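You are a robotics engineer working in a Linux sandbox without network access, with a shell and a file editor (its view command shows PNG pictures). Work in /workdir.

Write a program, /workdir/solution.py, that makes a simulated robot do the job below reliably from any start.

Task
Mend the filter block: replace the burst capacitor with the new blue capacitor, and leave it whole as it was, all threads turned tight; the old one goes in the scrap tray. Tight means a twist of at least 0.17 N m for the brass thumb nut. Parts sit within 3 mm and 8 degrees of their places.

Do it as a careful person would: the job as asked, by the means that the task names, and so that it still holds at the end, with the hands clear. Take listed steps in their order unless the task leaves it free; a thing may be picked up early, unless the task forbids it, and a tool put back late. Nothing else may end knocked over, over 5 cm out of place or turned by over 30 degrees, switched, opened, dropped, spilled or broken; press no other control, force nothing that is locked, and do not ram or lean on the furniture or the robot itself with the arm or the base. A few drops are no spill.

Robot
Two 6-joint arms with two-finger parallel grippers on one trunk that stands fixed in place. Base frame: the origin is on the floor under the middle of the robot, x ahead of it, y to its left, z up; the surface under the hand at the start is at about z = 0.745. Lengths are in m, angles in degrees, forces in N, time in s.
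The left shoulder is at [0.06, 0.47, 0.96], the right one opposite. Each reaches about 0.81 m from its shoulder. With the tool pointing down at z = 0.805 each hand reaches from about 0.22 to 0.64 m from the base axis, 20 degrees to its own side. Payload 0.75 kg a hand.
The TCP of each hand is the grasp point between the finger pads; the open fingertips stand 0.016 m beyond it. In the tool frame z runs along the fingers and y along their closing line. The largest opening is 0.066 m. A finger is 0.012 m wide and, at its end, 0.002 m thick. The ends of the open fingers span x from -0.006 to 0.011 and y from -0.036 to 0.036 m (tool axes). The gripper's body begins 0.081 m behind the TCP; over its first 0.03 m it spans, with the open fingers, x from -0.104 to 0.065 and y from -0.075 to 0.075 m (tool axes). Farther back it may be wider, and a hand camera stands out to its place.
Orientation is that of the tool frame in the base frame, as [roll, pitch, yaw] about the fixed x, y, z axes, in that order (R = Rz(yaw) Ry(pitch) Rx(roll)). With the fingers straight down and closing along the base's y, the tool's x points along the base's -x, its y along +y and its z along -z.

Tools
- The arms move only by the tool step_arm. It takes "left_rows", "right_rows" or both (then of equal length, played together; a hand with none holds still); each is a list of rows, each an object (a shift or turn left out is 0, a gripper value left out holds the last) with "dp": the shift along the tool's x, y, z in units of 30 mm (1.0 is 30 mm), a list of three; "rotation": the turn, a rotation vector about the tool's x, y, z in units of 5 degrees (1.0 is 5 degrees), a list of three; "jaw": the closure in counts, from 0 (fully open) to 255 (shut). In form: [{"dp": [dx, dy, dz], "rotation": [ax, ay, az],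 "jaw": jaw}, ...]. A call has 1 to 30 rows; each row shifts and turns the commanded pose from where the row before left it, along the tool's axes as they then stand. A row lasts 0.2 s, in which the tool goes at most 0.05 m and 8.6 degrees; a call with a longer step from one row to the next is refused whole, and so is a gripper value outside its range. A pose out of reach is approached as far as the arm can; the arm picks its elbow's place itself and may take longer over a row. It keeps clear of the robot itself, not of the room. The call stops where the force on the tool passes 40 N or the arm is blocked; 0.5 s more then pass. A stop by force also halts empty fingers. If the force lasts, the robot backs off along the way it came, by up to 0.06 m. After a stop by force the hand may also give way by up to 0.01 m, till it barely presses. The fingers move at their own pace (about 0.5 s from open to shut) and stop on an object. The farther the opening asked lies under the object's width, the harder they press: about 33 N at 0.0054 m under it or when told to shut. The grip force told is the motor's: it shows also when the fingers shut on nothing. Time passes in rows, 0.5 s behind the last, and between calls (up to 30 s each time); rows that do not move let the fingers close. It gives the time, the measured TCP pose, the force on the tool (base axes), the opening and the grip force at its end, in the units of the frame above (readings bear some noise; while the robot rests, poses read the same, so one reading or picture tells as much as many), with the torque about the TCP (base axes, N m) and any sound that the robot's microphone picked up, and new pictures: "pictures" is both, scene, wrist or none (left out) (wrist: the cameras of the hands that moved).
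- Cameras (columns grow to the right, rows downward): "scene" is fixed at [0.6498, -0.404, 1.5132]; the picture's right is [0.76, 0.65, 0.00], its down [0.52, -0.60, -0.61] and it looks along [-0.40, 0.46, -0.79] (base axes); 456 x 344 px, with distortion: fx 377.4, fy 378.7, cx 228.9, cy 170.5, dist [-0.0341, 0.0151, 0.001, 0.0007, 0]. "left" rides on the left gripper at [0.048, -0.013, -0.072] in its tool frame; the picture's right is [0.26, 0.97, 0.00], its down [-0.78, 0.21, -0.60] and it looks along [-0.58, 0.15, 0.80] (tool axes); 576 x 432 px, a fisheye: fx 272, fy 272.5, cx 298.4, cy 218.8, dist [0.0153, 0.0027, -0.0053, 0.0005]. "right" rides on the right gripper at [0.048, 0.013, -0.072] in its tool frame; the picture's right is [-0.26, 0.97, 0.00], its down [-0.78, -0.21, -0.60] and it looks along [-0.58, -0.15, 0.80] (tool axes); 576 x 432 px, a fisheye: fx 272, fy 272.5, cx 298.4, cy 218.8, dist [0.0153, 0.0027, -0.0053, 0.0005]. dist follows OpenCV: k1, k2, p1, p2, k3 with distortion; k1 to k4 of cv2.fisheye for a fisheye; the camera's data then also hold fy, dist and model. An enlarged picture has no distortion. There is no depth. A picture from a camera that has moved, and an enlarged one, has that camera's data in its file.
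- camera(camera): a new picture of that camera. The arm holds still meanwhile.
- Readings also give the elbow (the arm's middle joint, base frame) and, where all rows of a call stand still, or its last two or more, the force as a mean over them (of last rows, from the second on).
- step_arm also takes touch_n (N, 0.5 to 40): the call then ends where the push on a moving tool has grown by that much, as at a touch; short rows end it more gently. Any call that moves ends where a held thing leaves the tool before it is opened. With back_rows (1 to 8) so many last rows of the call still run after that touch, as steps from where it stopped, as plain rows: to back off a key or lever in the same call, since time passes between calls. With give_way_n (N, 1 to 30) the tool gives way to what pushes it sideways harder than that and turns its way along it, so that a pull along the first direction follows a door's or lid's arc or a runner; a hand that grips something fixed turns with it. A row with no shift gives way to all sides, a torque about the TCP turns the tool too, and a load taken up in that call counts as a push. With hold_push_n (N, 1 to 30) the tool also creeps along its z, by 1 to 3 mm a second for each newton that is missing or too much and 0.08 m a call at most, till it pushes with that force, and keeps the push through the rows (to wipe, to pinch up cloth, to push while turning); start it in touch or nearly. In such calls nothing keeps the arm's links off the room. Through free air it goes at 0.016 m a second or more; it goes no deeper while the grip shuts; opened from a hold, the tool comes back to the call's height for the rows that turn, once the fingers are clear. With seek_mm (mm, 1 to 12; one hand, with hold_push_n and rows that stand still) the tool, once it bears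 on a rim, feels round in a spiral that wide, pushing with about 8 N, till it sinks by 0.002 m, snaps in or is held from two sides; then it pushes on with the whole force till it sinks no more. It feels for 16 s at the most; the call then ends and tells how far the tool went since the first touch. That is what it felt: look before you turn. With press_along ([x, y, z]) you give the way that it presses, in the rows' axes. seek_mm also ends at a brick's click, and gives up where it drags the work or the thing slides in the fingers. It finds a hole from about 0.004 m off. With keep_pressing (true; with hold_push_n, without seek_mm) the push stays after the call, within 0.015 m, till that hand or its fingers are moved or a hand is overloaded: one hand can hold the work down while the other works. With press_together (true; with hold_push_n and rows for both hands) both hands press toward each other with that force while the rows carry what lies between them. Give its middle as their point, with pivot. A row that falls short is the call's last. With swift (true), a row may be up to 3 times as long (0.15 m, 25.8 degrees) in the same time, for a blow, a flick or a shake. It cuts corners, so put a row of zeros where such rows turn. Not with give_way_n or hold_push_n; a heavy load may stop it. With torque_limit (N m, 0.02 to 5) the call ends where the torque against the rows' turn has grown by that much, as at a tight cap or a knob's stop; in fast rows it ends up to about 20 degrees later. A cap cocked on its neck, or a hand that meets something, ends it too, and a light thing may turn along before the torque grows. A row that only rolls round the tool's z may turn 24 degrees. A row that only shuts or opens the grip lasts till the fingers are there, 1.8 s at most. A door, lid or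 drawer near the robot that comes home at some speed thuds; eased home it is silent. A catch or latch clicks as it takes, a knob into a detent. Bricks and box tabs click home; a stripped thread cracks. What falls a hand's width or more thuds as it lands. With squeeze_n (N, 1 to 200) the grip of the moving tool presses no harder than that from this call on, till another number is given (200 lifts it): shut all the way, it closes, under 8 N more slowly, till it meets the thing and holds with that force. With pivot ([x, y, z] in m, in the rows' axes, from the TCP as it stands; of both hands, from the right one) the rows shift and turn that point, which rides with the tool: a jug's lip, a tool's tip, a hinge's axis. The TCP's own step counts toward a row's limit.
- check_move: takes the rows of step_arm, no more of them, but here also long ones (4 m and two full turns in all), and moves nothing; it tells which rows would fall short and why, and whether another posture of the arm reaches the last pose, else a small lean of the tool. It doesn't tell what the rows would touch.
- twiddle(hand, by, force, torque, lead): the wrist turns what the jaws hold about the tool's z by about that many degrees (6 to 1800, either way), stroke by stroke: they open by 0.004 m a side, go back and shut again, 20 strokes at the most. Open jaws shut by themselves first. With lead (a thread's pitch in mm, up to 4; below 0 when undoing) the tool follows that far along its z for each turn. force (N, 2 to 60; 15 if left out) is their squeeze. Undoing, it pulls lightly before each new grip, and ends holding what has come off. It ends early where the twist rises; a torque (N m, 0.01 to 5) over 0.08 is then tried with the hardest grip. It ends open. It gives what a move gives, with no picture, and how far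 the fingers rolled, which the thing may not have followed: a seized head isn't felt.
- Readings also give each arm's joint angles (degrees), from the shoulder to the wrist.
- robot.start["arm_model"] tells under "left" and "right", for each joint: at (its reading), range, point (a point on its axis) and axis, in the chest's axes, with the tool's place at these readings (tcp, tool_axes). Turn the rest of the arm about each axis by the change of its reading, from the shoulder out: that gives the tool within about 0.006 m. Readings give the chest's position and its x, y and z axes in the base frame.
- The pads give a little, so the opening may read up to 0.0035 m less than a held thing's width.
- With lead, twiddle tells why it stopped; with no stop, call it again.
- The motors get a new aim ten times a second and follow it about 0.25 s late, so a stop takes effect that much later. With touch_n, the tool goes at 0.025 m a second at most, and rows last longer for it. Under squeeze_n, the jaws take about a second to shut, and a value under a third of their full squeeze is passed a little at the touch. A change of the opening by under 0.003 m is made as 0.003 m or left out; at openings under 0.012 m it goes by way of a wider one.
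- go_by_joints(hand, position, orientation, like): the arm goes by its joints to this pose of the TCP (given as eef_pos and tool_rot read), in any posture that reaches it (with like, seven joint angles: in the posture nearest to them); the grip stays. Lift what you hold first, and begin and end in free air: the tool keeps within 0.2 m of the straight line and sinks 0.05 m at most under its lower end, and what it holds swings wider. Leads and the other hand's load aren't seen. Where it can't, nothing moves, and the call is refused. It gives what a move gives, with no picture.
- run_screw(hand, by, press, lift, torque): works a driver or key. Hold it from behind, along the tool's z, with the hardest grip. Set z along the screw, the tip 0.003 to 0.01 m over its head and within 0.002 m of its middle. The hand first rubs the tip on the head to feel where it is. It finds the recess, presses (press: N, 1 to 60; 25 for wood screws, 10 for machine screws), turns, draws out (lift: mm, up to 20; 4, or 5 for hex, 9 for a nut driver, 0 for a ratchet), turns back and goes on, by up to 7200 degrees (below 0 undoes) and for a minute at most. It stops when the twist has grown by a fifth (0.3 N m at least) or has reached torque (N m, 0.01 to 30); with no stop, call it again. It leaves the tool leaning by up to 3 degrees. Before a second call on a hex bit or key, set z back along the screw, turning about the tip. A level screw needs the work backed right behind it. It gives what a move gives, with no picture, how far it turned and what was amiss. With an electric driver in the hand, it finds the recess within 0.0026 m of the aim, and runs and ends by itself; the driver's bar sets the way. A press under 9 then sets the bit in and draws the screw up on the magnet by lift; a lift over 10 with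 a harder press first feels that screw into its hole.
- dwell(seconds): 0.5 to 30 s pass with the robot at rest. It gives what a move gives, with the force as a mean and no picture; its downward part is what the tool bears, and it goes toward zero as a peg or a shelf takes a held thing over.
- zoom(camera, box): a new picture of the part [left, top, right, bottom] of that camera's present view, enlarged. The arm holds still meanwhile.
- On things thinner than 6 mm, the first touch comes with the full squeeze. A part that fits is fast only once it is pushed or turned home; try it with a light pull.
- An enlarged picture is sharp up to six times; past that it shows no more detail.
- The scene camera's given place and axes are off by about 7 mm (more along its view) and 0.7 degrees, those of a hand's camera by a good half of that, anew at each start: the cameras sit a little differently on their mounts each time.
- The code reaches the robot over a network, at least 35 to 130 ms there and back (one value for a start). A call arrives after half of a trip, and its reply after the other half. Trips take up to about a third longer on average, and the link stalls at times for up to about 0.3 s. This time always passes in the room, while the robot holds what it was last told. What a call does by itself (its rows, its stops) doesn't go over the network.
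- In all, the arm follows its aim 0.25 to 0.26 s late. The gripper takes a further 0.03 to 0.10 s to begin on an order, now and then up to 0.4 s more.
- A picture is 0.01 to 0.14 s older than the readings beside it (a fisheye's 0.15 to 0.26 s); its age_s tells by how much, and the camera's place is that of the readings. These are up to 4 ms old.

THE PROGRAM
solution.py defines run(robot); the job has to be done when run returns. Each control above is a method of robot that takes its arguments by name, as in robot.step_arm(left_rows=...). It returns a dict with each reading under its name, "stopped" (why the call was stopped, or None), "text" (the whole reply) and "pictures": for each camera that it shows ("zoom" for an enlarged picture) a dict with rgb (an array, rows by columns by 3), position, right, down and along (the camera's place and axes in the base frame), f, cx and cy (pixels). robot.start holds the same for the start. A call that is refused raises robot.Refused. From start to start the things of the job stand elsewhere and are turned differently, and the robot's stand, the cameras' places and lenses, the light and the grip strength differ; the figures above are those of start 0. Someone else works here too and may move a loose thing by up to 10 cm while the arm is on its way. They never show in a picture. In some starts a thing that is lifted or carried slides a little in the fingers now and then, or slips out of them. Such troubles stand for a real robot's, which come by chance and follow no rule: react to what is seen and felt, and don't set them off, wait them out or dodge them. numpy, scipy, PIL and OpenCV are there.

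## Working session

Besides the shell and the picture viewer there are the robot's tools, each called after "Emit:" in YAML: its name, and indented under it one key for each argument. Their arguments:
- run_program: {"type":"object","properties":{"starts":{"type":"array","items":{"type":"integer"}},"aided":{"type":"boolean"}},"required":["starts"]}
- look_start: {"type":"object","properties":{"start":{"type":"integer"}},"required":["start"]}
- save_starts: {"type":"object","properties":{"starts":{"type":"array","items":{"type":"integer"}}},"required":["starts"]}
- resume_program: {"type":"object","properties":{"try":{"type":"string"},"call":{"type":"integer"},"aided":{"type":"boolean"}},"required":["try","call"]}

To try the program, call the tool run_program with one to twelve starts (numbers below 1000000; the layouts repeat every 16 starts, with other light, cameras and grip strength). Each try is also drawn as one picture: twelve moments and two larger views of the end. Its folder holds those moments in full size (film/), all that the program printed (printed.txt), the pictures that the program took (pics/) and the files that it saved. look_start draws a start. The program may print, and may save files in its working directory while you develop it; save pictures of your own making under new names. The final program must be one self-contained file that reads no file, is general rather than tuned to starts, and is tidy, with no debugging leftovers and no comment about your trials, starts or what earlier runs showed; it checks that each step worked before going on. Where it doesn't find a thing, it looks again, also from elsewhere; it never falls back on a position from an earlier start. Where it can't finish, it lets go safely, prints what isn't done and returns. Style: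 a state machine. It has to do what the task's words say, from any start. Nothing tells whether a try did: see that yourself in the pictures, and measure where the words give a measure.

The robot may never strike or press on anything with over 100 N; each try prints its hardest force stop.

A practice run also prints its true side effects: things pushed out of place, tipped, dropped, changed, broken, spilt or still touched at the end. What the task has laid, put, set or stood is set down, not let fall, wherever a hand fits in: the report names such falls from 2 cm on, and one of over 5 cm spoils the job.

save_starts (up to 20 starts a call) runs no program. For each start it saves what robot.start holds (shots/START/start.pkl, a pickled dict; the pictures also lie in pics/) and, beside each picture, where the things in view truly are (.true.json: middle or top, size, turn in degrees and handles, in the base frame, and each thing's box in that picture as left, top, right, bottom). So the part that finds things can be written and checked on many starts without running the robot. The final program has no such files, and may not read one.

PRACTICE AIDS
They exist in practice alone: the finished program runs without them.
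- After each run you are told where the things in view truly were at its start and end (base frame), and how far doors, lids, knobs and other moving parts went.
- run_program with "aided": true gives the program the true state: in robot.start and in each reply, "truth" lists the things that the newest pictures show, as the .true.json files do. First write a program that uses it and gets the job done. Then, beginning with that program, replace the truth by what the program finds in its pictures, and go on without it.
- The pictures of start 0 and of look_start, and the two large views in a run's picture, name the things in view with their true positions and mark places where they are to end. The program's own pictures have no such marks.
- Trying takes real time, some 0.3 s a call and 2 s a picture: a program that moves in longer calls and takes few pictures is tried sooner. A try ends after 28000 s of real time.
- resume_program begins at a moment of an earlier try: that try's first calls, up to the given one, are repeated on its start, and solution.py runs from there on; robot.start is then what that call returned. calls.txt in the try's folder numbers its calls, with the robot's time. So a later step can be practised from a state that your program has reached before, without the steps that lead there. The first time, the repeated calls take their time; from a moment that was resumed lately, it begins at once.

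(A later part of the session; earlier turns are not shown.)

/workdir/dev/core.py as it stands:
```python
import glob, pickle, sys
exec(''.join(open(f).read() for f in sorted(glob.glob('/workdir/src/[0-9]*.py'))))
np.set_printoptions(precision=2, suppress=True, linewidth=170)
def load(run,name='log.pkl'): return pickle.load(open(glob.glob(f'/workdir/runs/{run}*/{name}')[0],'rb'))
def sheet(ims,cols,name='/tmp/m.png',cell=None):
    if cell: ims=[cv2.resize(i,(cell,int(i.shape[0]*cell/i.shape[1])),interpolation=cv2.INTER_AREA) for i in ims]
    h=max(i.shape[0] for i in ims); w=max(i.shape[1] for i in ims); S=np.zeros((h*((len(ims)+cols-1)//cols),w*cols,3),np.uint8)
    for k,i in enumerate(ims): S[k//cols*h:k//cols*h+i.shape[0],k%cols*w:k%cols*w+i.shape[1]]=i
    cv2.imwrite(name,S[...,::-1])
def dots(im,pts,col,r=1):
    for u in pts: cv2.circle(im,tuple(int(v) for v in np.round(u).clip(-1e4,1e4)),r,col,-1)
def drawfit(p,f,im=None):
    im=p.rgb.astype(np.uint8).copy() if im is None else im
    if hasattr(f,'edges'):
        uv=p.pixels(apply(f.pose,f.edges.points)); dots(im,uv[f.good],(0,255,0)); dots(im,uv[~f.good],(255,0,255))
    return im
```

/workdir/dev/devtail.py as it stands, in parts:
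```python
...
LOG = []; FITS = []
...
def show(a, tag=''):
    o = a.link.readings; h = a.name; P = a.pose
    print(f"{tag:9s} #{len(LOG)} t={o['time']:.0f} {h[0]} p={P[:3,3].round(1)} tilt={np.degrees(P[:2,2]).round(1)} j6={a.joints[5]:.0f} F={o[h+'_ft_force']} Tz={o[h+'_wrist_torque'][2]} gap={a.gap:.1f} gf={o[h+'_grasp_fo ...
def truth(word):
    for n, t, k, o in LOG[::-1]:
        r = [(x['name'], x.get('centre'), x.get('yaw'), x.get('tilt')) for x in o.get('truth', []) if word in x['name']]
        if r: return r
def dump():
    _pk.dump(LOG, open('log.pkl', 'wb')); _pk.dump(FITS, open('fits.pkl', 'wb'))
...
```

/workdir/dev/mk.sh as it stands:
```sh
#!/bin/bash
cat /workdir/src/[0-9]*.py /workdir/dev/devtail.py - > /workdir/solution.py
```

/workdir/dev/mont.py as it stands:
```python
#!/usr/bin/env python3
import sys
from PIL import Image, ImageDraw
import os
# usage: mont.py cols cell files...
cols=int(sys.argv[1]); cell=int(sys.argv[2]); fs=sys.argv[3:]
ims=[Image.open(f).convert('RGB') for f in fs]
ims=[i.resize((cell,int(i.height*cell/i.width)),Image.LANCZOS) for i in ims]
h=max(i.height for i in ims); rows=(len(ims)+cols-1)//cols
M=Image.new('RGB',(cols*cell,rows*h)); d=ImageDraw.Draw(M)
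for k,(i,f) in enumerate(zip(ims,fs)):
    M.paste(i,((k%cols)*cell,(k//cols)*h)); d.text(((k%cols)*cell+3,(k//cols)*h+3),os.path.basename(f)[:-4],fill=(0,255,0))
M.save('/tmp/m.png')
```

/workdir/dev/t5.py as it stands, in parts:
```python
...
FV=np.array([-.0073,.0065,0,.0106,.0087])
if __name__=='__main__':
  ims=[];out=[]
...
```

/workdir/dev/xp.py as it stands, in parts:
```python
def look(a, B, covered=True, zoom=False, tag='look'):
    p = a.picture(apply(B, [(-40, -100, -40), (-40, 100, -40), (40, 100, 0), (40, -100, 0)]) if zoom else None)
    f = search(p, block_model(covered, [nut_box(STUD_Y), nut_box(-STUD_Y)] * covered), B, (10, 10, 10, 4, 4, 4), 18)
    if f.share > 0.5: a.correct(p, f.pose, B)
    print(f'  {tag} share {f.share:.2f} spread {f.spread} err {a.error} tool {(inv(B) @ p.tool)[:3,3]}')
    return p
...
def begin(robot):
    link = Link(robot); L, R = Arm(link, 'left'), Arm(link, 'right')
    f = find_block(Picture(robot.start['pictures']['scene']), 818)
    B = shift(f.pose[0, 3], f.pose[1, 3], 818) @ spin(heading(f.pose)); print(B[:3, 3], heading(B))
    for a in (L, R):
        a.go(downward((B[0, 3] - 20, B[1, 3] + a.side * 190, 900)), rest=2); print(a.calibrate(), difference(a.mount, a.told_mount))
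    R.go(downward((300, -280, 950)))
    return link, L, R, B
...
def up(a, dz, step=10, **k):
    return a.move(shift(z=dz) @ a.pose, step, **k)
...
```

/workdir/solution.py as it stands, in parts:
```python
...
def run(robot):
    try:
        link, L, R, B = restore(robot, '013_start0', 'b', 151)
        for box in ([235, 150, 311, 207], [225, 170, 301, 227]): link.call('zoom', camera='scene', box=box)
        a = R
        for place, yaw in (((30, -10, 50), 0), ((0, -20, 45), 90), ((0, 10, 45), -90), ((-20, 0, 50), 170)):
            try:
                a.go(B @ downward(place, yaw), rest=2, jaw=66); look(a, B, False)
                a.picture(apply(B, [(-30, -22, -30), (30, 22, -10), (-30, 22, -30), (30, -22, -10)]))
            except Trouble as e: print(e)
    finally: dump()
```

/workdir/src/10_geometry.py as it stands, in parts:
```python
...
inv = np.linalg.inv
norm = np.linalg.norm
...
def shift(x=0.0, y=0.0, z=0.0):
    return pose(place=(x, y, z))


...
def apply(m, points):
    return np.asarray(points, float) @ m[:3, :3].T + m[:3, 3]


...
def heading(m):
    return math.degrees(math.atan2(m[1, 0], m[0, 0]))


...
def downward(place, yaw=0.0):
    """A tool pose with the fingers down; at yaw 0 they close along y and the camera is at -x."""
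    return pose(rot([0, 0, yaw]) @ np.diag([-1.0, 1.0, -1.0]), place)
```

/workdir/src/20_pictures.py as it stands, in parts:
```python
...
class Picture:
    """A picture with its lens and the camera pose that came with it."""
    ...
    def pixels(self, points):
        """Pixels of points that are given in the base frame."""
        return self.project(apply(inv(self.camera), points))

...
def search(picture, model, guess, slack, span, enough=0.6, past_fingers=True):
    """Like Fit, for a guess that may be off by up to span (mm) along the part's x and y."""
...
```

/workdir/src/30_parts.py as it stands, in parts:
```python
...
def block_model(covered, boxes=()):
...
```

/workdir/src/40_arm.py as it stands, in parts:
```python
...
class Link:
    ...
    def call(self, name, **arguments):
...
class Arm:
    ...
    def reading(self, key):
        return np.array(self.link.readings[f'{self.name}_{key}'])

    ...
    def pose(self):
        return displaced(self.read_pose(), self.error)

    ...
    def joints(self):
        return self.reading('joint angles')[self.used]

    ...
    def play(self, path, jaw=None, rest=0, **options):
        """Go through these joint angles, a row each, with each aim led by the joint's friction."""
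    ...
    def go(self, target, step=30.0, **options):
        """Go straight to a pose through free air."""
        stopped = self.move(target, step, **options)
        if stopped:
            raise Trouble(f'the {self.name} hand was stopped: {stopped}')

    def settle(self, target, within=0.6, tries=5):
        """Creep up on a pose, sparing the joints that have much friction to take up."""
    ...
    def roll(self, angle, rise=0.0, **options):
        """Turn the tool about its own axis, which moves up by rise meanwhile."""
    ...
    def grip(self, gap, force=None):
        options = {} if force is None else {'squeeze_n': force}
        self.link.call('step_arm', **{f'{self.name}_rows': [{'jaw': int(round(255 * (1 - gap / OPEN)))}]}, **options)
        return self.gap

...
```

View /tmp/m.png

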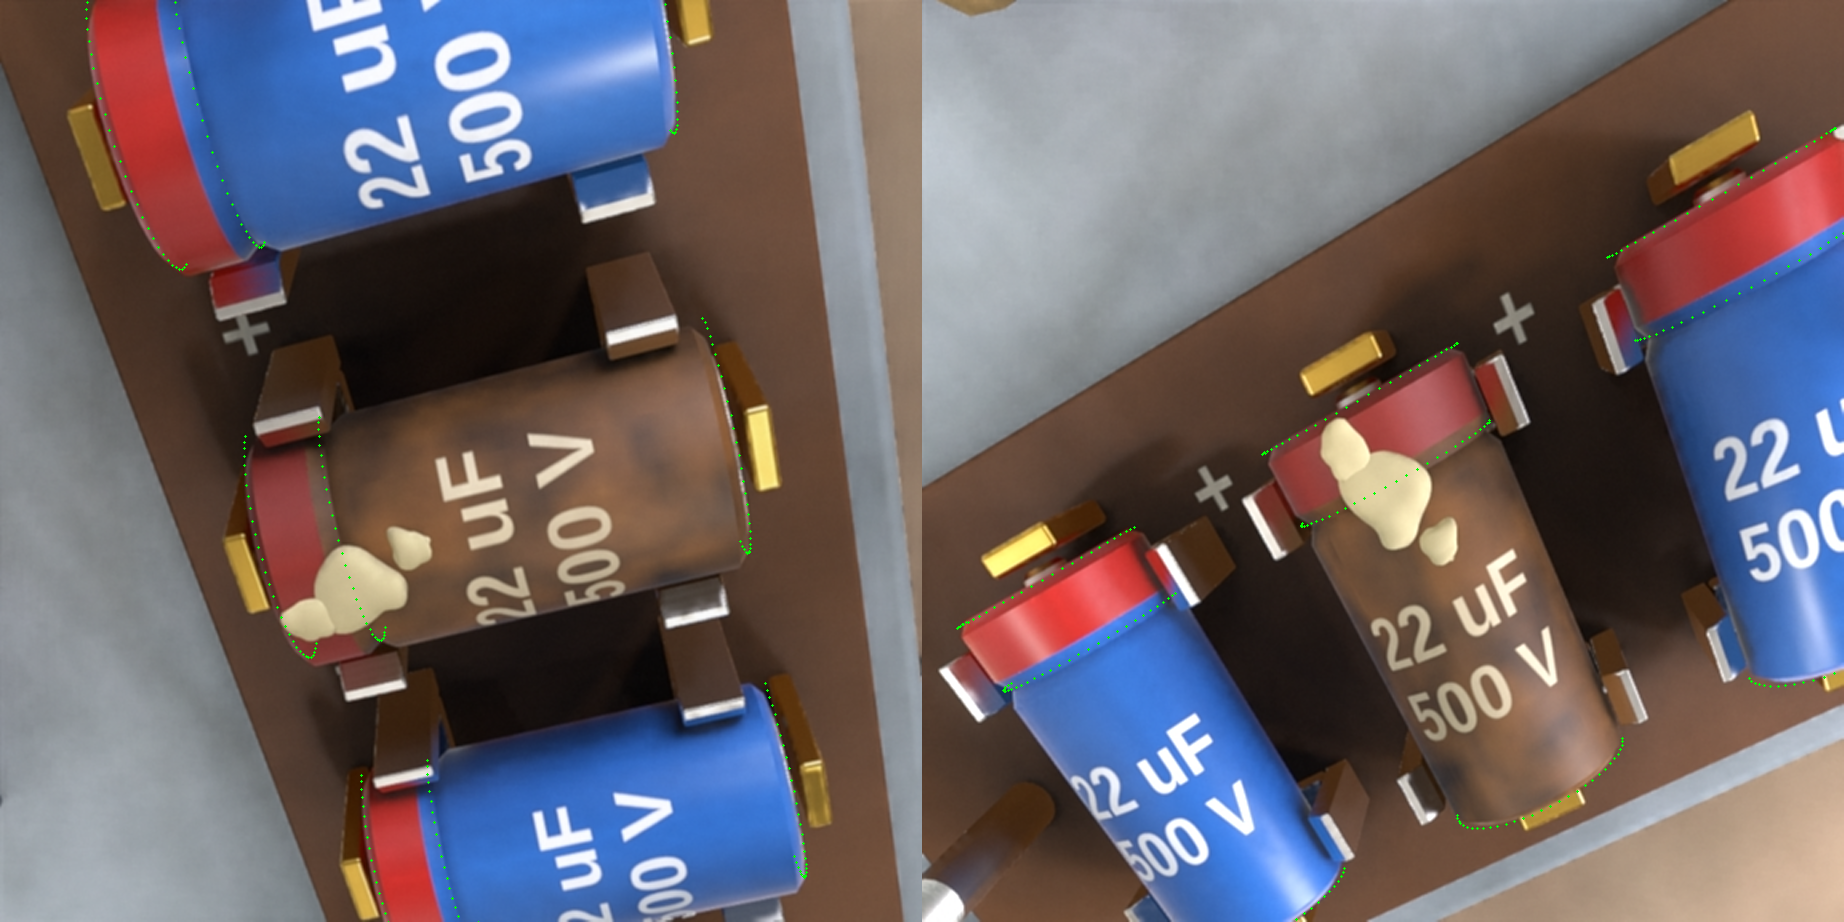

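```bash
cd /workdir/dev
(cat xp.py; cat <<'EOF'
def onto(a, B, y, j):
    a.go(B @ downward((0, y, 45), 0), jaw=40, rest=2); look(a, B)
    a.roll(a.roll_sense * (a.roll_sense * j - a.joints[5])); a.play([], rest=1); look(a, B)
    T = B @ downward((0, y, 18), heading(inv(B) @ a.pose) - 180)
    a.settle(T @ shift(z=-14)); a.go(T, 5, rest=1); a.settle(T); look(a, B); a.settle(T)
def turn(a, step, n, pic=4):
    out = []
    for i in range(n):
        o = a.link.call('step_arm', **{a.name + '_rows': [{'rotation': [0, 0, step / 5]}, {'dp': [0, 0, 0]}]}, pictures='wrist' if i % pic == pic - 1 else 'none')
        out.append(f"{a.joints[5]:.1f}:{a.reading('wrist_torque')[2]:.2f}" + (f"[{[t[2] for t in truth('nut')]}]" if i % pic == pic - 1 else ''))
        if 'ound' in o['text'] or 'crack' in o['text']: out.append(o['text'][-200:])
    print(' '.join(out))
def run(robot):
    try:
        link, L, R, B = begin(robot); print(L.limits)
        onto(L, B, 64, 0)
        turn(L, 2, 4); turn(L, -2, 4)
        L.grip(0, 200); show(L); print(LOG[-1][3]['text'])
        turn(L, -2, 20)
        turn(L, 2, 44)
        turn(L, -2, 20)
        L.grip(40); up(L, 60)
    finally: dump()
EOF
) | ./mk.sh
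```

```text
(no output)
```

Emit:
run_program:
  starts: [0]
  aided: true

```text
start 0: the program ran to its end; ended at 121 s after 121 calls; force stops 0; side effects: none; picture: runs/015_start0/film.png
truly, at the start (base frame, m): grey filter cover middle [0.375, 0.03, 0.8], turned -90.0 degrees; blue capacitor middle [0.472, 0.245, 0.768], turned 171.0 degrees; brass thumb nut middle [0.375, 0.094, 0.823], turned -90.0 degrees; brass thumb nut middle [0.375, -0.034, 0.823], turned -90.0 degrees; scrap tray top [0.398, -0.195, 0.761], turned -90.0 degrees; scrap tray middle [0.398, -0.195, 0.769], turned -90.0 degrees; filter block middle [0.403, 0.03, 0.793], turned -90.0 degrees; filter board middle [0.388, 0.03, 0.761], turned -90.0 degrees; speaker plug middle [0.528, -0.17, 0.752], turned -177.0 degrees; dummy load middle [0.608, -0.09, 0.781], turned -90.0 degrees; speaker lead middle [0.574, -0.315, 0.748]; spare preamp valve middle [0.585, 0.245, 0.798], turned -90.0 degrees; spare rectifier valve middle [0.58, 0.36, 0.815], turned -90.0 degrees; amplifier plug middle [0.705, 0.022, 0.793], turned -90.0 degrees; valve rack middle [0.565, 0.3, 0.756], turned -90.0 degrees; spare power valve middle [0.58, 0.42, 0.817], turned -90.0 degrees
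truly, at the end (base frame, m): grey filter cover middle [0.375, 0.029, 0.8], turned -90.0 degrees; blue capacitor middle [0.472, 0.245, 0.768], turned 171.0 degrees; brass thumb nut middle [0.375, 0.093, 0.823], turned -78.0 degrees; brass thumb nut middle [0.375, -0.035, 0.823], turned -90.0 degrees; scrap tray top [0.398, -0.195, 0.761], turned -90.0 degrees; filter block middle [0.403, 0.029, 0.793], turned -90.0 degrees; filter board middle [0.388, 0.03, 0.761], turned -90.0 degrees; scrap tray middle [0.398, -0.195, 0.769], turned -90.0 degrees; blackened fuse middle [0.537, 0.215, 0.779], turned -90.0 degrees; glass fuse middle [0.537, 0.26, 0.779], turned -90.0 degrees; spare preamp valve middle [0.585, 0.245, 0.798], turned -90.0 degrees; valve rack middle [0.565, 0.3, 0.756], turned -90.0 degrees; speaker plug middle [0.528, -0.17, 0.752], turned -177.0 degrees; dummy load middle [0.608, -0.09, 0.781], turned -90.0 degrees; speaker lead middle [0.574, -0.315, 0.748]; spare rectifier valve middle [0.58, 0.36, 0.815], turned -90.0 degrees
truly, parts that move: test button slides from 0 (shut) to 2 (open) mm: -0 at the start, -0 to -0 on the way, -0 at the end; valve type knob turns from -50 (shut) to 100 (open) degrees: -0 at the start, -0 to -0 on the way, -0 at the end; bench outlet switch turns from -12 (shut) to 12 (open) degrees: -12 at the start, -12 to -12 on the way, -12 at the end
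err [-3.93 17.06 -1.79 -1.    2.26  3.05] tool [-4.97 79.95 37.94]
  look share 0.94 spread [1.72 1.56 3.9  2.17 0.42 0.24] err [-4.76 18.66  0.66 -0.71  2.72  3.82] tool [ 0.06 64.75 20.36]
1.7:0.02 -0.2:0.01 -2.3:0.01 -4.1:0.09[[-90.0, -90.0]]
-3.1:0.01 -1.2:-0.02 0.8:-0.04 3.0:-0.03[[-90.0, -90.0]]
          #35 t=35 l p=[368.1 108.2 834.3] tilt=[-0.3  0.6] j6=3 F=[-0.7, 0.8, 0.2] Tz=-0.02 gap=23.8 gf=32.9 
time: 35.1
left_eef_pos: [0.3729, 0.0895, 0.8336]
left_tool_rot: [177.3, 0.6, 130.0]
left_ft_force: [-0.7, 0.8, 0.2]
left_mean force: [-0.9, 1.82, -0.01]
left_wrist_torque: [0.03, -0.04, -0.02]
left_finger_gap: 0.0238
left_grasp_force: 32.9
left_joint angles: [51.7, 35.7, 0.0, 81.1, -3.0, 62.7, 3.0]
left_elbow: [0.1991, 0.2952, 1.1691]
right_eef_pos: [0.3005, -0.2808, 0.9519]
right_tool_rot: [179.5, 0.5, 180.0]
right_ft_force: [0.3, 1.0, -0.2]
right_mean force: [0.95, 0.81, -0.1]
right_wrist_torque: [0.02, 0.02, -0.03]
right_finger_gap: 0.0661
right_grasp_force: 0.1
right_joint angles: [38.2, -6.4, 0.0, 118.5, 0.1, 67.2, 38.1]
right_elbow: [0.0801, -0.4539, 1.265]
left joints allow a turn about the tool's z of: [170.0, -170.0]
chest position: [-0.0, -0.0, 0.9601]
chest axes: [[1.0, 0.0, 0.0], [0.0, 1.0, 0.0], [0.0, 0.0, 1.0]]
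4.9:-0.10 6.9:-0.08 9.0:-0.07 11.1:-0.08[[-82.0, -90.0]] 13.0:-0.10 14.9:-0.10 16.9:-0.07 18.7:-0.09[[-74.0, -90.0]] 20.8:-0.06 22.7:-0.06 25.0:-0.08 27.0:-0.06[[-66.0, -90.0]] 28.9:-0.02 30.8:-0.05 32.7:-0.06 34.7:-0.03[[-58.0, -90.0]] 36.8:-0.06 38.9:-0.06 40.8:-0.08 42.9:-0.09[[-50.0, -90.0]]
41.8:0.01 39.6:0.05 37.6:0.09 35.5:0.06[[-57.0, -90.0]] 33.7:0.08 31.6:0.08 29.5:0.09 27.7:0.07[[-65.0, -90.0]] 25.6:0.04 23.9:0.10 21.6:0.07 20.0:0.07[[-73.0, -90.0]] 17.9:0.09 15.9:0.05 13.3:0.09 12.0:0.12[[-81.0, -90.0]] 10.0:0.11 7.9:0.14 5.8:0.16 3.6:0.16[[-89.0, -90.0]] 1.8:0.10 -0.2:0.16 -1.9:0.21 -3.9:0.23[[-96.0, -90.0]] -5.9:0.22 -7.8:0.20 -10.4:0.05 -12.3:0.13[[-98.0, -90.0]] -14.8:0.03 -16.1:0.09 -18.1:0.04 -20.4:0.16[[-98.0, -90.0]] -22.1:0.17 -24.3:0.22 -25.8:0.24 -27.8:0.23[[-99.0, -90.0]] -29.8:0.24 -31.8:0.27 -33.7:0.33 -35.6:0.35[[-104.0, -90.0]] -37.4:0.40 -39.8:0.38 -41.6:0.43 -43.6:0.43[[-107.0, -90.0]]
-43.5:-0.11 -41.7:-0.10 -39.4:-0.10 -37.1:-0.15[[-104.0, -90.0]] -35.5:-0.18 -33.8:-0.25 -32.0:-0.29 -30.0:-0.32[[-103.0, -90.0]] -27.9:-0.27 -25.3:-0.22 -23.7:-0.23 -21.6:-0.16[[-95.0, -90.0]] -19.6:-0.12 -17.2:-0.12 -15.0:-0.15 -13.5:-0.12[[-87.0, -90.0]] -11.4:-0.09 -9.3:-0.10 -7.3:-0.05 -5.3:-0.07[[-78.0, -90.0]]
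```

```bash
cat /workdir/runs/015_start0/printed.txt | cut -c1-1500
```

```text
[369.44  42.61 818.  ] -0.07709112653586174
True [-0.41  2.19  0.83  0.18 -0.04  0.33]
True [-4.48 -2.74  2.86 -0.04 -0.25 -0.46]
[[-175.  175.]
 [-104.   70.]
 [   2.  178.]
 [-175.  175.]
 [-105.  126.]
 [-175.  175.]]
  look share 0.98 spread [0.14 0.17 0.25 0.19 0.19 0.13] err [-4.19 17.94  1.36 -0.2   3.22  3.81] tool [-7.16 82.49 40.94]
  look share 0.83 spread [3.2  3.42 6.09 2.27 1.08 1.91] err [-3.93 17.06 -1.79 -1.    2.26  3.05] tool [-4.97 79.95 37.94]
  look share 0.94 spread [1.72 1.56 3.9  2.17 0.42 0.24] err [-4.76 18.66  0.66 -0.71  2.72  3.82] tool [ 0.06 64.75 20.36]
1.7:0.02 -0.2:0.01 -2.3:0.01 -4.1:0.09[[-90.0, -90.0]]
-3.1:0.01 -1.2:-0.02 0.8:-0.04 3.0:-0.03[[-90.0, -90.0]]
          #35 t=35 l p=[368.1 108.2 834.3] tilt=[-0.3  0.6] j6=3 F=[-0.7, 0.8, 0.2] Tz=-0.02 gap=23.8 gf=32.9 
time: 35.1
left_eef_pos: [0.3729, 0.0895, 0.8336]
left_tool_rot: [177.3, 0.6, 130.0]
left_ft_force: [-0.7, 0.8, 0.2]
left_mean force: [-0.9, 1.82, -0.01]
left_wrist_torque: [0.03, -0.04, -0.02]
left_finger_gap: 0.0238
left_grasp_force: 32.9
left_joint angles: [51.7, 35.7, 0.0, 81.1, -3.0, 62.7, 3.0]
left_elbow: [0.1991, 0.2952, 1.1691]
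right_eef_pos: [0.3005, -0.2808, 0.9519]
right_tool_rot: [179.5, 0.5, 180.0]
right_ft_force: [0.3, 1.0, -0.2]
right_mean force: [0.95, 0.81, -0.1]
right_wrist_torque: [0.02, 0.02, -0.03]
right_finger_gap: 0.0661
right_grasp_force: 0.1
right_joint angles: [38.2, -6.4, 0.0, 118.5, 0.1, 67.2, 38.1]
right_elbow: [0.0801, -0.4539, 1.265]
left joints allow a turn about the tool's z of: [170.0, -170.0]
chest position: [-0.0, -0.0, 0.9601]
chest axes: [[1.0, 0.0, 0.0], [0.0, 1.0, 0.0], [0.0, 0.0, 1.0]]
4.9:-0.10 6.9:-0.08 9.0:-0.07 11.1:-0.08[[-82.0, -90.0]] 13.0:-0.10 14.9:-0.10 16.9:-0.07 18.7:-0.09[[-74.0, -90.0]] 20.8:-0.06 22.7:-0.06 25.0:-0.08 27.0:-0.06[[-66.0, -90.0]] 28.9:-0.02 30.8:-0.05 32.7:-0.06 34.7:-0.03[[-58.0, -90.0]] 36.8:-0.06 38.9:-0.06 40.8:-0.08 42.9:-0.09[[-50.0, -90.0]]
41.8:0.01 39.6:0.05 37.6:0.09 35.5:0.06[[-57.0, -90.0]] 33.7:0.08 31.6:0.08 29.5:0.09 27.7:0.07[[-65.0, -90.0]] 25.6:0.04 23.9:0.10 21.6:0.07 20.0:0.07[[-73.0, -90.0]] 17.9:0.09 15.9:0.05 13.3:0.09 12.0:0.12[[-81.0, -90.0]] 10.0:0.11 7.9:0.14 5.8:0.16 3.6:0.16[[-89.0, -90.0]] 1.8:0.10 -0.2:0.16 -1.9:0.21 -3.9:0.23[[-96.0, -90.0]] -5.9:0.22 -7.8:0.20 -10.4:0.05 -12.3:0.13[[-98.0, -90.0]] -14.8:0.03 -16.1:0.09 -18.1:0.04 -20.4:0.16[[-98.0, -90.0]] -22.1:0.17 -24.3:0.22 -25.8:0.24 -27.8:0.23[[-99.0, -90.0]] -29.8:0.24 -31.8:0.27 -33.7:0.33 -35.6:0.35[[-104.0, -90.0]] -37.4:0.40 -39.8:0.38 -41.6:0.43 -43.6:0.43[[-107.0, -90.0]]
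-43.5:-0.11 -41.7:-0.10 -39.4:-0.10 -37.1:-0.15[[-104.0, -90.0]] -35.5:-0.18 -33.8:-0.25 -32.0:-0.29 -30.0:-0.32[[-103.0, -90.0]] -27.9:-0.27 -25.3:-0.22 -23.7:-0.23 -21.6:-0.16[[-95.0, -90.0]] -19.6:-0.12 -17.2:-0.12 -15.0:-0.15 -13.5:-0.12[[-87.0, -90.0]] -11.4:-0.09 -9.3:-0.10 -7.3:-0.05 -5.3:-0.07[[-78.0, -90.0]]
```

```bash
cd /workdir/dev; python3 - <<'EOF'
from core import *
log=load('015')
for i,(n,t,k,o) in enumerate(log):
    if i>=33 and 'left_finger_gap' in o and (i%2==0 or 74<i<100): print(i,o['left_joint angles'][6],o['left_finger_gap'],o['left_grasp_force'],o['left_wrist_torque'],o['left_ft_force'],o['left_eef_pos'])
print([k for k in log[40][3]])
EOF
ls ../runs/015_start0/pics/*.png | tail -22 | head -12; python3 mont.py 3 576 $(ls ../runs/015_start0/pics/*.png | tail -13 | head -9 | sed -n '1p;5p;9p')
```

```text
34 3.0 0.0238 32.9 [0.03, -0.04, -0.02] [-0.7, 0.8, 0.2] [0.3729, 0.0895, 0.8336]
36 6.9 0.0238 32.9 [-0.19, 0.21, -0.08] [-1.0, 2.0, 0.2] [0.3728, 0.0894, 0.8336]
38 11.1 0.0238 33.6 [-0.21, 0.09, -0.08] [-1.1, 2.1, -0.4] [0.3727, 0.0893, 0.8336]
40 14.9 0.0238 32.8 [-0.1, 0.18, -0.1] [0.8, 0.9, 0.3] [0.3726, 0.0892, 0.8336]
42 18.7 0.0238 33.4 [-0.09, 0.15, -0.09] [0.6, 0.3, 0.9] [0.3725, 0.0891, 0.8336]
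44 22.7 0.0238 32.8 [-0.13, 0.11, -0.06] [0.2, 0.7, 0.9] [0.3725, 0.089, 0.8336]
46 27.0 0.0238 33.1 [-0.13, 0.17, -0.06] [-0.6, 0.2, 2.6] [0.3725, 0.0884, 0.8337]
48 30.8 0.0238 33.2 [-0.18, 0.19, -0.05] [-0.3, 0.9, 2.1] [0.3725, 0.0883, 0.8337]
50 34.7 0.0238 32.8 [-0.12, 0.18, -0.03] [-0.1, 1.4, 2.4] [0.3725, 0.0882, 0.8337]
52 38.9 0.0238 33.2 [-0.2, 0.13, -0.06] [0.4, 0.4, 2.2] [0.3724, 0.088, 0.8337]
54 42.9 0.0238 32.8 [-0.22, 0.12, -0.09] [0.2, 0.6, 0.2] [0.3724, 0.0879, 0.8337]
56 39.6 0.0238 33.5 [-0.31, -0.14, 0.05] [-0.2, 1.3, 0.1] [0.3724, 0.088, 0.8338]
58 35.5 0.0238 33.1 [-0.28, -0.07, 0.06] [-1.4, 1.4, 0.4] [0.3724, 0.0881, 0.8338]
60 31.6 0.0238 32.7 [0.17, 0.1, 0.08] [-0.9, 0.3, 3.7] [0.3726, 0.0882, 0.8337]
62 27.7 0.0238 32.7 [-0.02, -0.09, 0.07] [-1.8, 1.9, -0.2] [0.3725, 0.0883, 0.8337]
64 23.9 0.0238 33.3 [0.01, -0.16, 0.1] [-2.2, 0.8, 0.4] [0.3726, 0.0884, 0.8337]
66 20.0 0.0238 33.2 [0.09, 0.11, 0.07] [0.2, -0.3, 4.2] [0.3728, 0.0885, 0.8337]
68 15.9 0.0238 32.5 [0.19, 0.04, 0.05] [-0.6, -1.2, 3.3] [0.3728, 0.0886, 0.8337]
70 12.0 0.0238 33.2 [0.08, 0.03, 0.12] [0.0, 0.0, 2.2] [0.3729, 0.0887, 0.8336]
72 7.9 0.0238 33.4 [0.11, -0.02, 0.14] [-0.2, 1.1, 1.3] [0.373, 0.0888, 0.8336]
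74 3.6 0.0238 32.9 [0.16, -0.19, 0.16] [-0.9, 1.1, 1.2] [0.3729, 0.0893, 0.8336]
75 1.8 0.0238 33.3 [0.17, -0.02, 0.1] [-1.4, 1.4, 2.4] [0.373, 0.0893, 0.8336]
76 -0.2 0.0238 32.9 [-0.08, -0.11, 0.16] [-2.0, 1.9, -0.1] [0.373, 0.0894, 0.8336]
77 -1.9 0.0238 33.1 [0.14, -0.06, 0.21] [-0.6, 1.0, 1.0] [0.3731, 0.0894, 0.8336]
78 -3.9 0.0238 33.1 [0.09, -0.01, 0.23] [-0.8, 0.2, 4.5] [0.3732, 0.0894, 0.8335]
79 -5.9 0.0238 33.4 [0.08, 0.08, 0.22] [0.0, -0.1, 4.3] [0.3733, 0.0893, 0.8335]
80 -7.8 0.0238 33.1 [0.1, 0.01, 0.2] [0.7, -0.8, 2.2] [0.3735, 0.0887, 0.8338]
81 -10.4 0.0234 33.3 [-0.09, -0.03, 0.05] [1.2, 0.4, 1.6] [0.3734, 0.0891, 0.8338]
82 -12.3 0.0232 32.7 [0.02, -0.04, 0.13] [-0.2, 1.6, 4.1] [0.3736, 0.0897, 0.8336]
83 -14.8 0.0229 33.2 [0.08, -0.13, 0.03] [-1.9, 3.4, 3.5] [0.3737, 0.0901, 0.8336]
84 -16.1 0.0227 33.5 [0.09, -0.06, 0.09] [-0.2, 0.6, 3.3] [0.3737, 0.0901, 0.8338]
85 -18.1 0.0225 32.5 [-0.01, -0.05, 0.04] [-1.8, 2.5, 3.1] [0.3737, 0.0905, 0.8338]
86 -20.4 0.0223 32.8 [0.18, -0.11, 0.16] [0.4, 1.8, 1.7] [0.3737, 0.0907, 0.8333]
87 -22.1 0.0221 32.8 [0.12, -0.06, 0.17] [-0.5, 1.6, 1.5] [0.3738, 0.0905, 0.8333]
88 -24.3 0.0221 32.7 [0.08, -0.04, 0.22] [-0.9, 0.8, 1.7] [0.3737, 0.0902, 0.8335]
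89 -25.8 0.0221 33.0 [0.04, -0.05, 0.24] [-0.6, 0.2, 1.1] [0.3738, 0.09, 0.8335]
90 -27.8 0.0221 33.0 [0.09, 0.05, 0.23] [0.1, -0.5, 3.7] [0.3739, 0.0898, 0.8335]
91 -29.8 0.0221 33.3 [0.06, 0.07, 0.24] [0.4, -1.1, 3.5] [0.3739, 0.0897, 0.8335]
92 -31.8 0.0221 32.8 [-0.04, -0.18, 0.27] [-1.1, 1.5, 0.3] [0.3739, 0.0898, 0.8336]
93 -33.7 0.0221 32.7 [0.09, 0.01, 0.33] [1.2, 0.0, 3.2] [0.374, 0.0898, 0.8336]
94 -35.6 0.0221 32.5 [-0.02, -0.22, 0.35] [-0.8, 1.2, -0.2] [0.3739, 0.09, 0.8336]
95 -37.4 0.0221 33.1 [0.14, -0.03, 0.4] [-0.1, -0.3, 2.7] [0.3741, 0.09, 0.8336]
96 -39.8 0.0223 32.6 [-0.06, -0.2, 0.38] [-1.7, 3.5, 0.7] [0.3741, 0.0901, 0.8335]
97 -41.6 0.0223 32.7 [0.05, -0.1, 0.43] [-0.2, 1.5, 2.7] [0.3742, 0.0902, 0.8335]
98 -43.6 0.0223 32.8 [0.01, -0.13, 0.43] [-0.1, 1.3, 4.1] [0.3743, 0.0904, 0.8335]
99 -43.5 0.0223 33.1 [0.04, -0.01, -0.11] [0.5, 1.1, 1.9] [0.3743, 0.0905, 0.8335]
100 -41.7 0.0223 32.7 [0.03, -0.01, -0.1] [-0.5, 2.2, 0.2] [0.3742, 0.0904, 0.8335]
102 -37.1 0.0223 32.8 [-0.01, 0.05, -0.15] [0.2, -0.3, 0.6] [0.374, 0.0902, 0.8335]
104 -33.8 0.0221 33.1 [0.06, -0.04, -0.25] [1.0, 0.3, 0.5] [0.374, 0.0897, 0.8335]
106 -30.0 0.0221 33.5 [-0.02, -0.06, -0.32] [0.7, -0.2, 1.7] [0.3742, 0.0894, 0.8337]
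108 -25.3 0.0221 32.6 [-0.14, 0.14, -0.22] [0.4, 1.4, 1.6] [0.3741, 0.0893, 0.8336]
110 -21.6 0.0221 33.4 [-0.03, -0.04, -0.16] [0.8, 2.4, 0.7] [0.374, 0.0892, 0.8336]
112 -17.2 0.0221 33.2 [-0.1, 0.12, -0.12] [-0.2, 1.5, 0.9] [0.3738, 0.0892, 0.8336]
114 -13.5 0.0221 32.9 [0.04, -0.1, -0.12] [-0.1, 2.0, 2.0] [0.3737, 0.0891, 0.8336]
116 -9.3 0.0221 32.4 [-0.15, 0.08, -0.1] [-0.9, 1.9, 1.5] [0.3737, 0.0892, 0.8334]
118 -5.3 0.0221 32.9 [-0.17, 0.09, -0.07] [-0.5, 1.3, 1.1] [0.3736, 0.0891, 0.8335]
120 -5.6 0.0401 0.0 [-0.03, -0.03, 0.01] [0.2, 0.2, -2.2] [0.3707, 0.0904, 0.8895]
['stopped', 'text', 'time', 'left_eef_pos', 'left_tool_rot', 'left_ft_force', 'left_wrist_torque', 'left_finger_gap', 'left_grasp_force', 'left_joint angles', 'left_elbow', 'right_eef_pos', 'right_tool_rot', 'right_ft_force', 'right_wrist_torque', 'right_finger_gap', 'right_grasp_force', 'right_joint angles', 'right_elbow', "left joints allow a turn about the tool's z of", 'chest position', 'chest axes', 'truth', 'pictures']
../runs/015_start0/pics/039_left.png
../runs/015_start0/pics/045_left.png
../runs/015_start0/pics/050_left.png
../runs/015_start0/pics/055_left.png
../runs/015_start0/pics/059_left.png
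../runs/015_start0/pics/064_left.png
../runs/015_start0/pics/069_left.png
../runs/015_start0/pics/073_left.png
../runs/015_start0/pics/078_left.png
../runs/015_start0/pics/083_left.png
../runs/015_start0/pics/087_left.png
../runs/015_start0/pics/092_left.png
```

View /tmp/m.png

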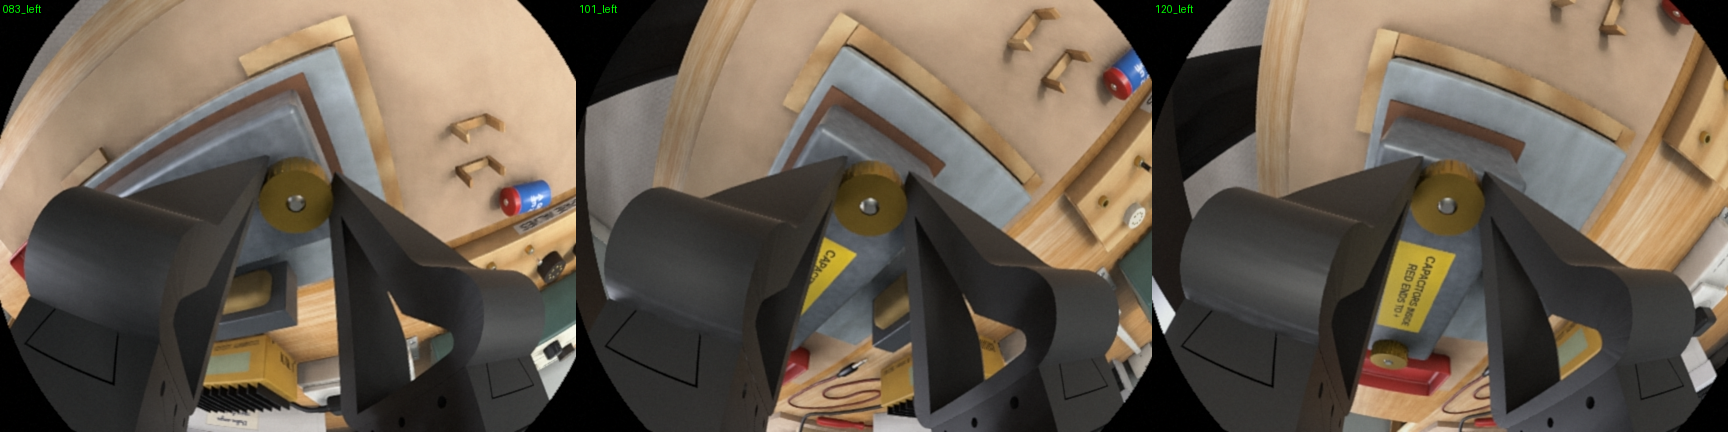

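```bash
cd /workdir/dev
cat > t9.py <<'EOF'
from core import *
def plan(p,F,z,x0,x1,y0,y1,s=3):
    x,y=np.mgrid[x1:x0:-1/s,y1:y0:-1/s]
    uv=p.pixels(apply(F,np.dstack([x,y,0*x+z]))).astype(np.float32)
    im=cv2.remap(p.rgb.astype(np.uint8),uv[...,0],uv[...,1],cv2.INTER_CUBIC)
    for v in range(int(np.ceil(x0/20))*20,x1,20):
        r=int((x1-v)*s); im[r,::4]=(0,255,0); cv2.putText(im,str(v),(2,r-2),0,.4,(0,0,255),1)
    for v in range(int(np.ceil(y0/20))*20,y1,20):
        c=int((y1-v)*s); im[::4,c]=(0,255,0); cv2.putText(im,str(v),(c+2,12),0,.4,(0,0,255),1)
    return im
if __name__=='__main__':
    log=load('013_start0')
    z=Picture([o for n,t,k,o in log if n=='zoom' and k['camera']=='scene'][0]['pictures']['zoom'])
    f=search(z,block_model(False),shift(369,42,818),(10,10,20,2,2,2),18); print(f.share,f.pose[:3,3])
    log=load('014'); p=Picture(log[-2][3]['pictures']['right']); g=search(p,block_model(False),shift(372,30,818),(10,10,10,4,4,4),18)
    sheet([plan(z,f.pose,-41,-110,130,-130,190),plan(z,f.pose,0,-110,130,-130,190),plan(p,g.pose,-41,-110,130,-130,190),plan(z,f.pose,-61,-110,130,-130,190)],2)
EOF
python3 t9.py; python3 - <<'EOF'
import pickle,numpy as np
m=pickle.load(open('/workdir/shots/0/start.pkl','rb'))['arm_model']['left']; P=np.array(m['point'])*1000; print(P, [np.linalg.norm(P[i]-P[j]) for i,j in ((1,3),(3,5),(3,4))], m['tcp'])
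EOF
```

```text
0.9411764703684214 [372.56  35.91 822.59]
[[ 60.  470.  -48. ]
 [ 60.  470.    0. ]
 [ 60.  470.    0. ]
 [114.7 405.3 293.9]
 [243.7 252.6 302.1]
 [308.2 176.3 306.2]
 [306.6 177.9 201.4]] [np.float64(305.86825595344146), np.float64(300.0575611445244), np.float64(200.06381481917214)] [0.3052, 0.1793, 0.1065]
```

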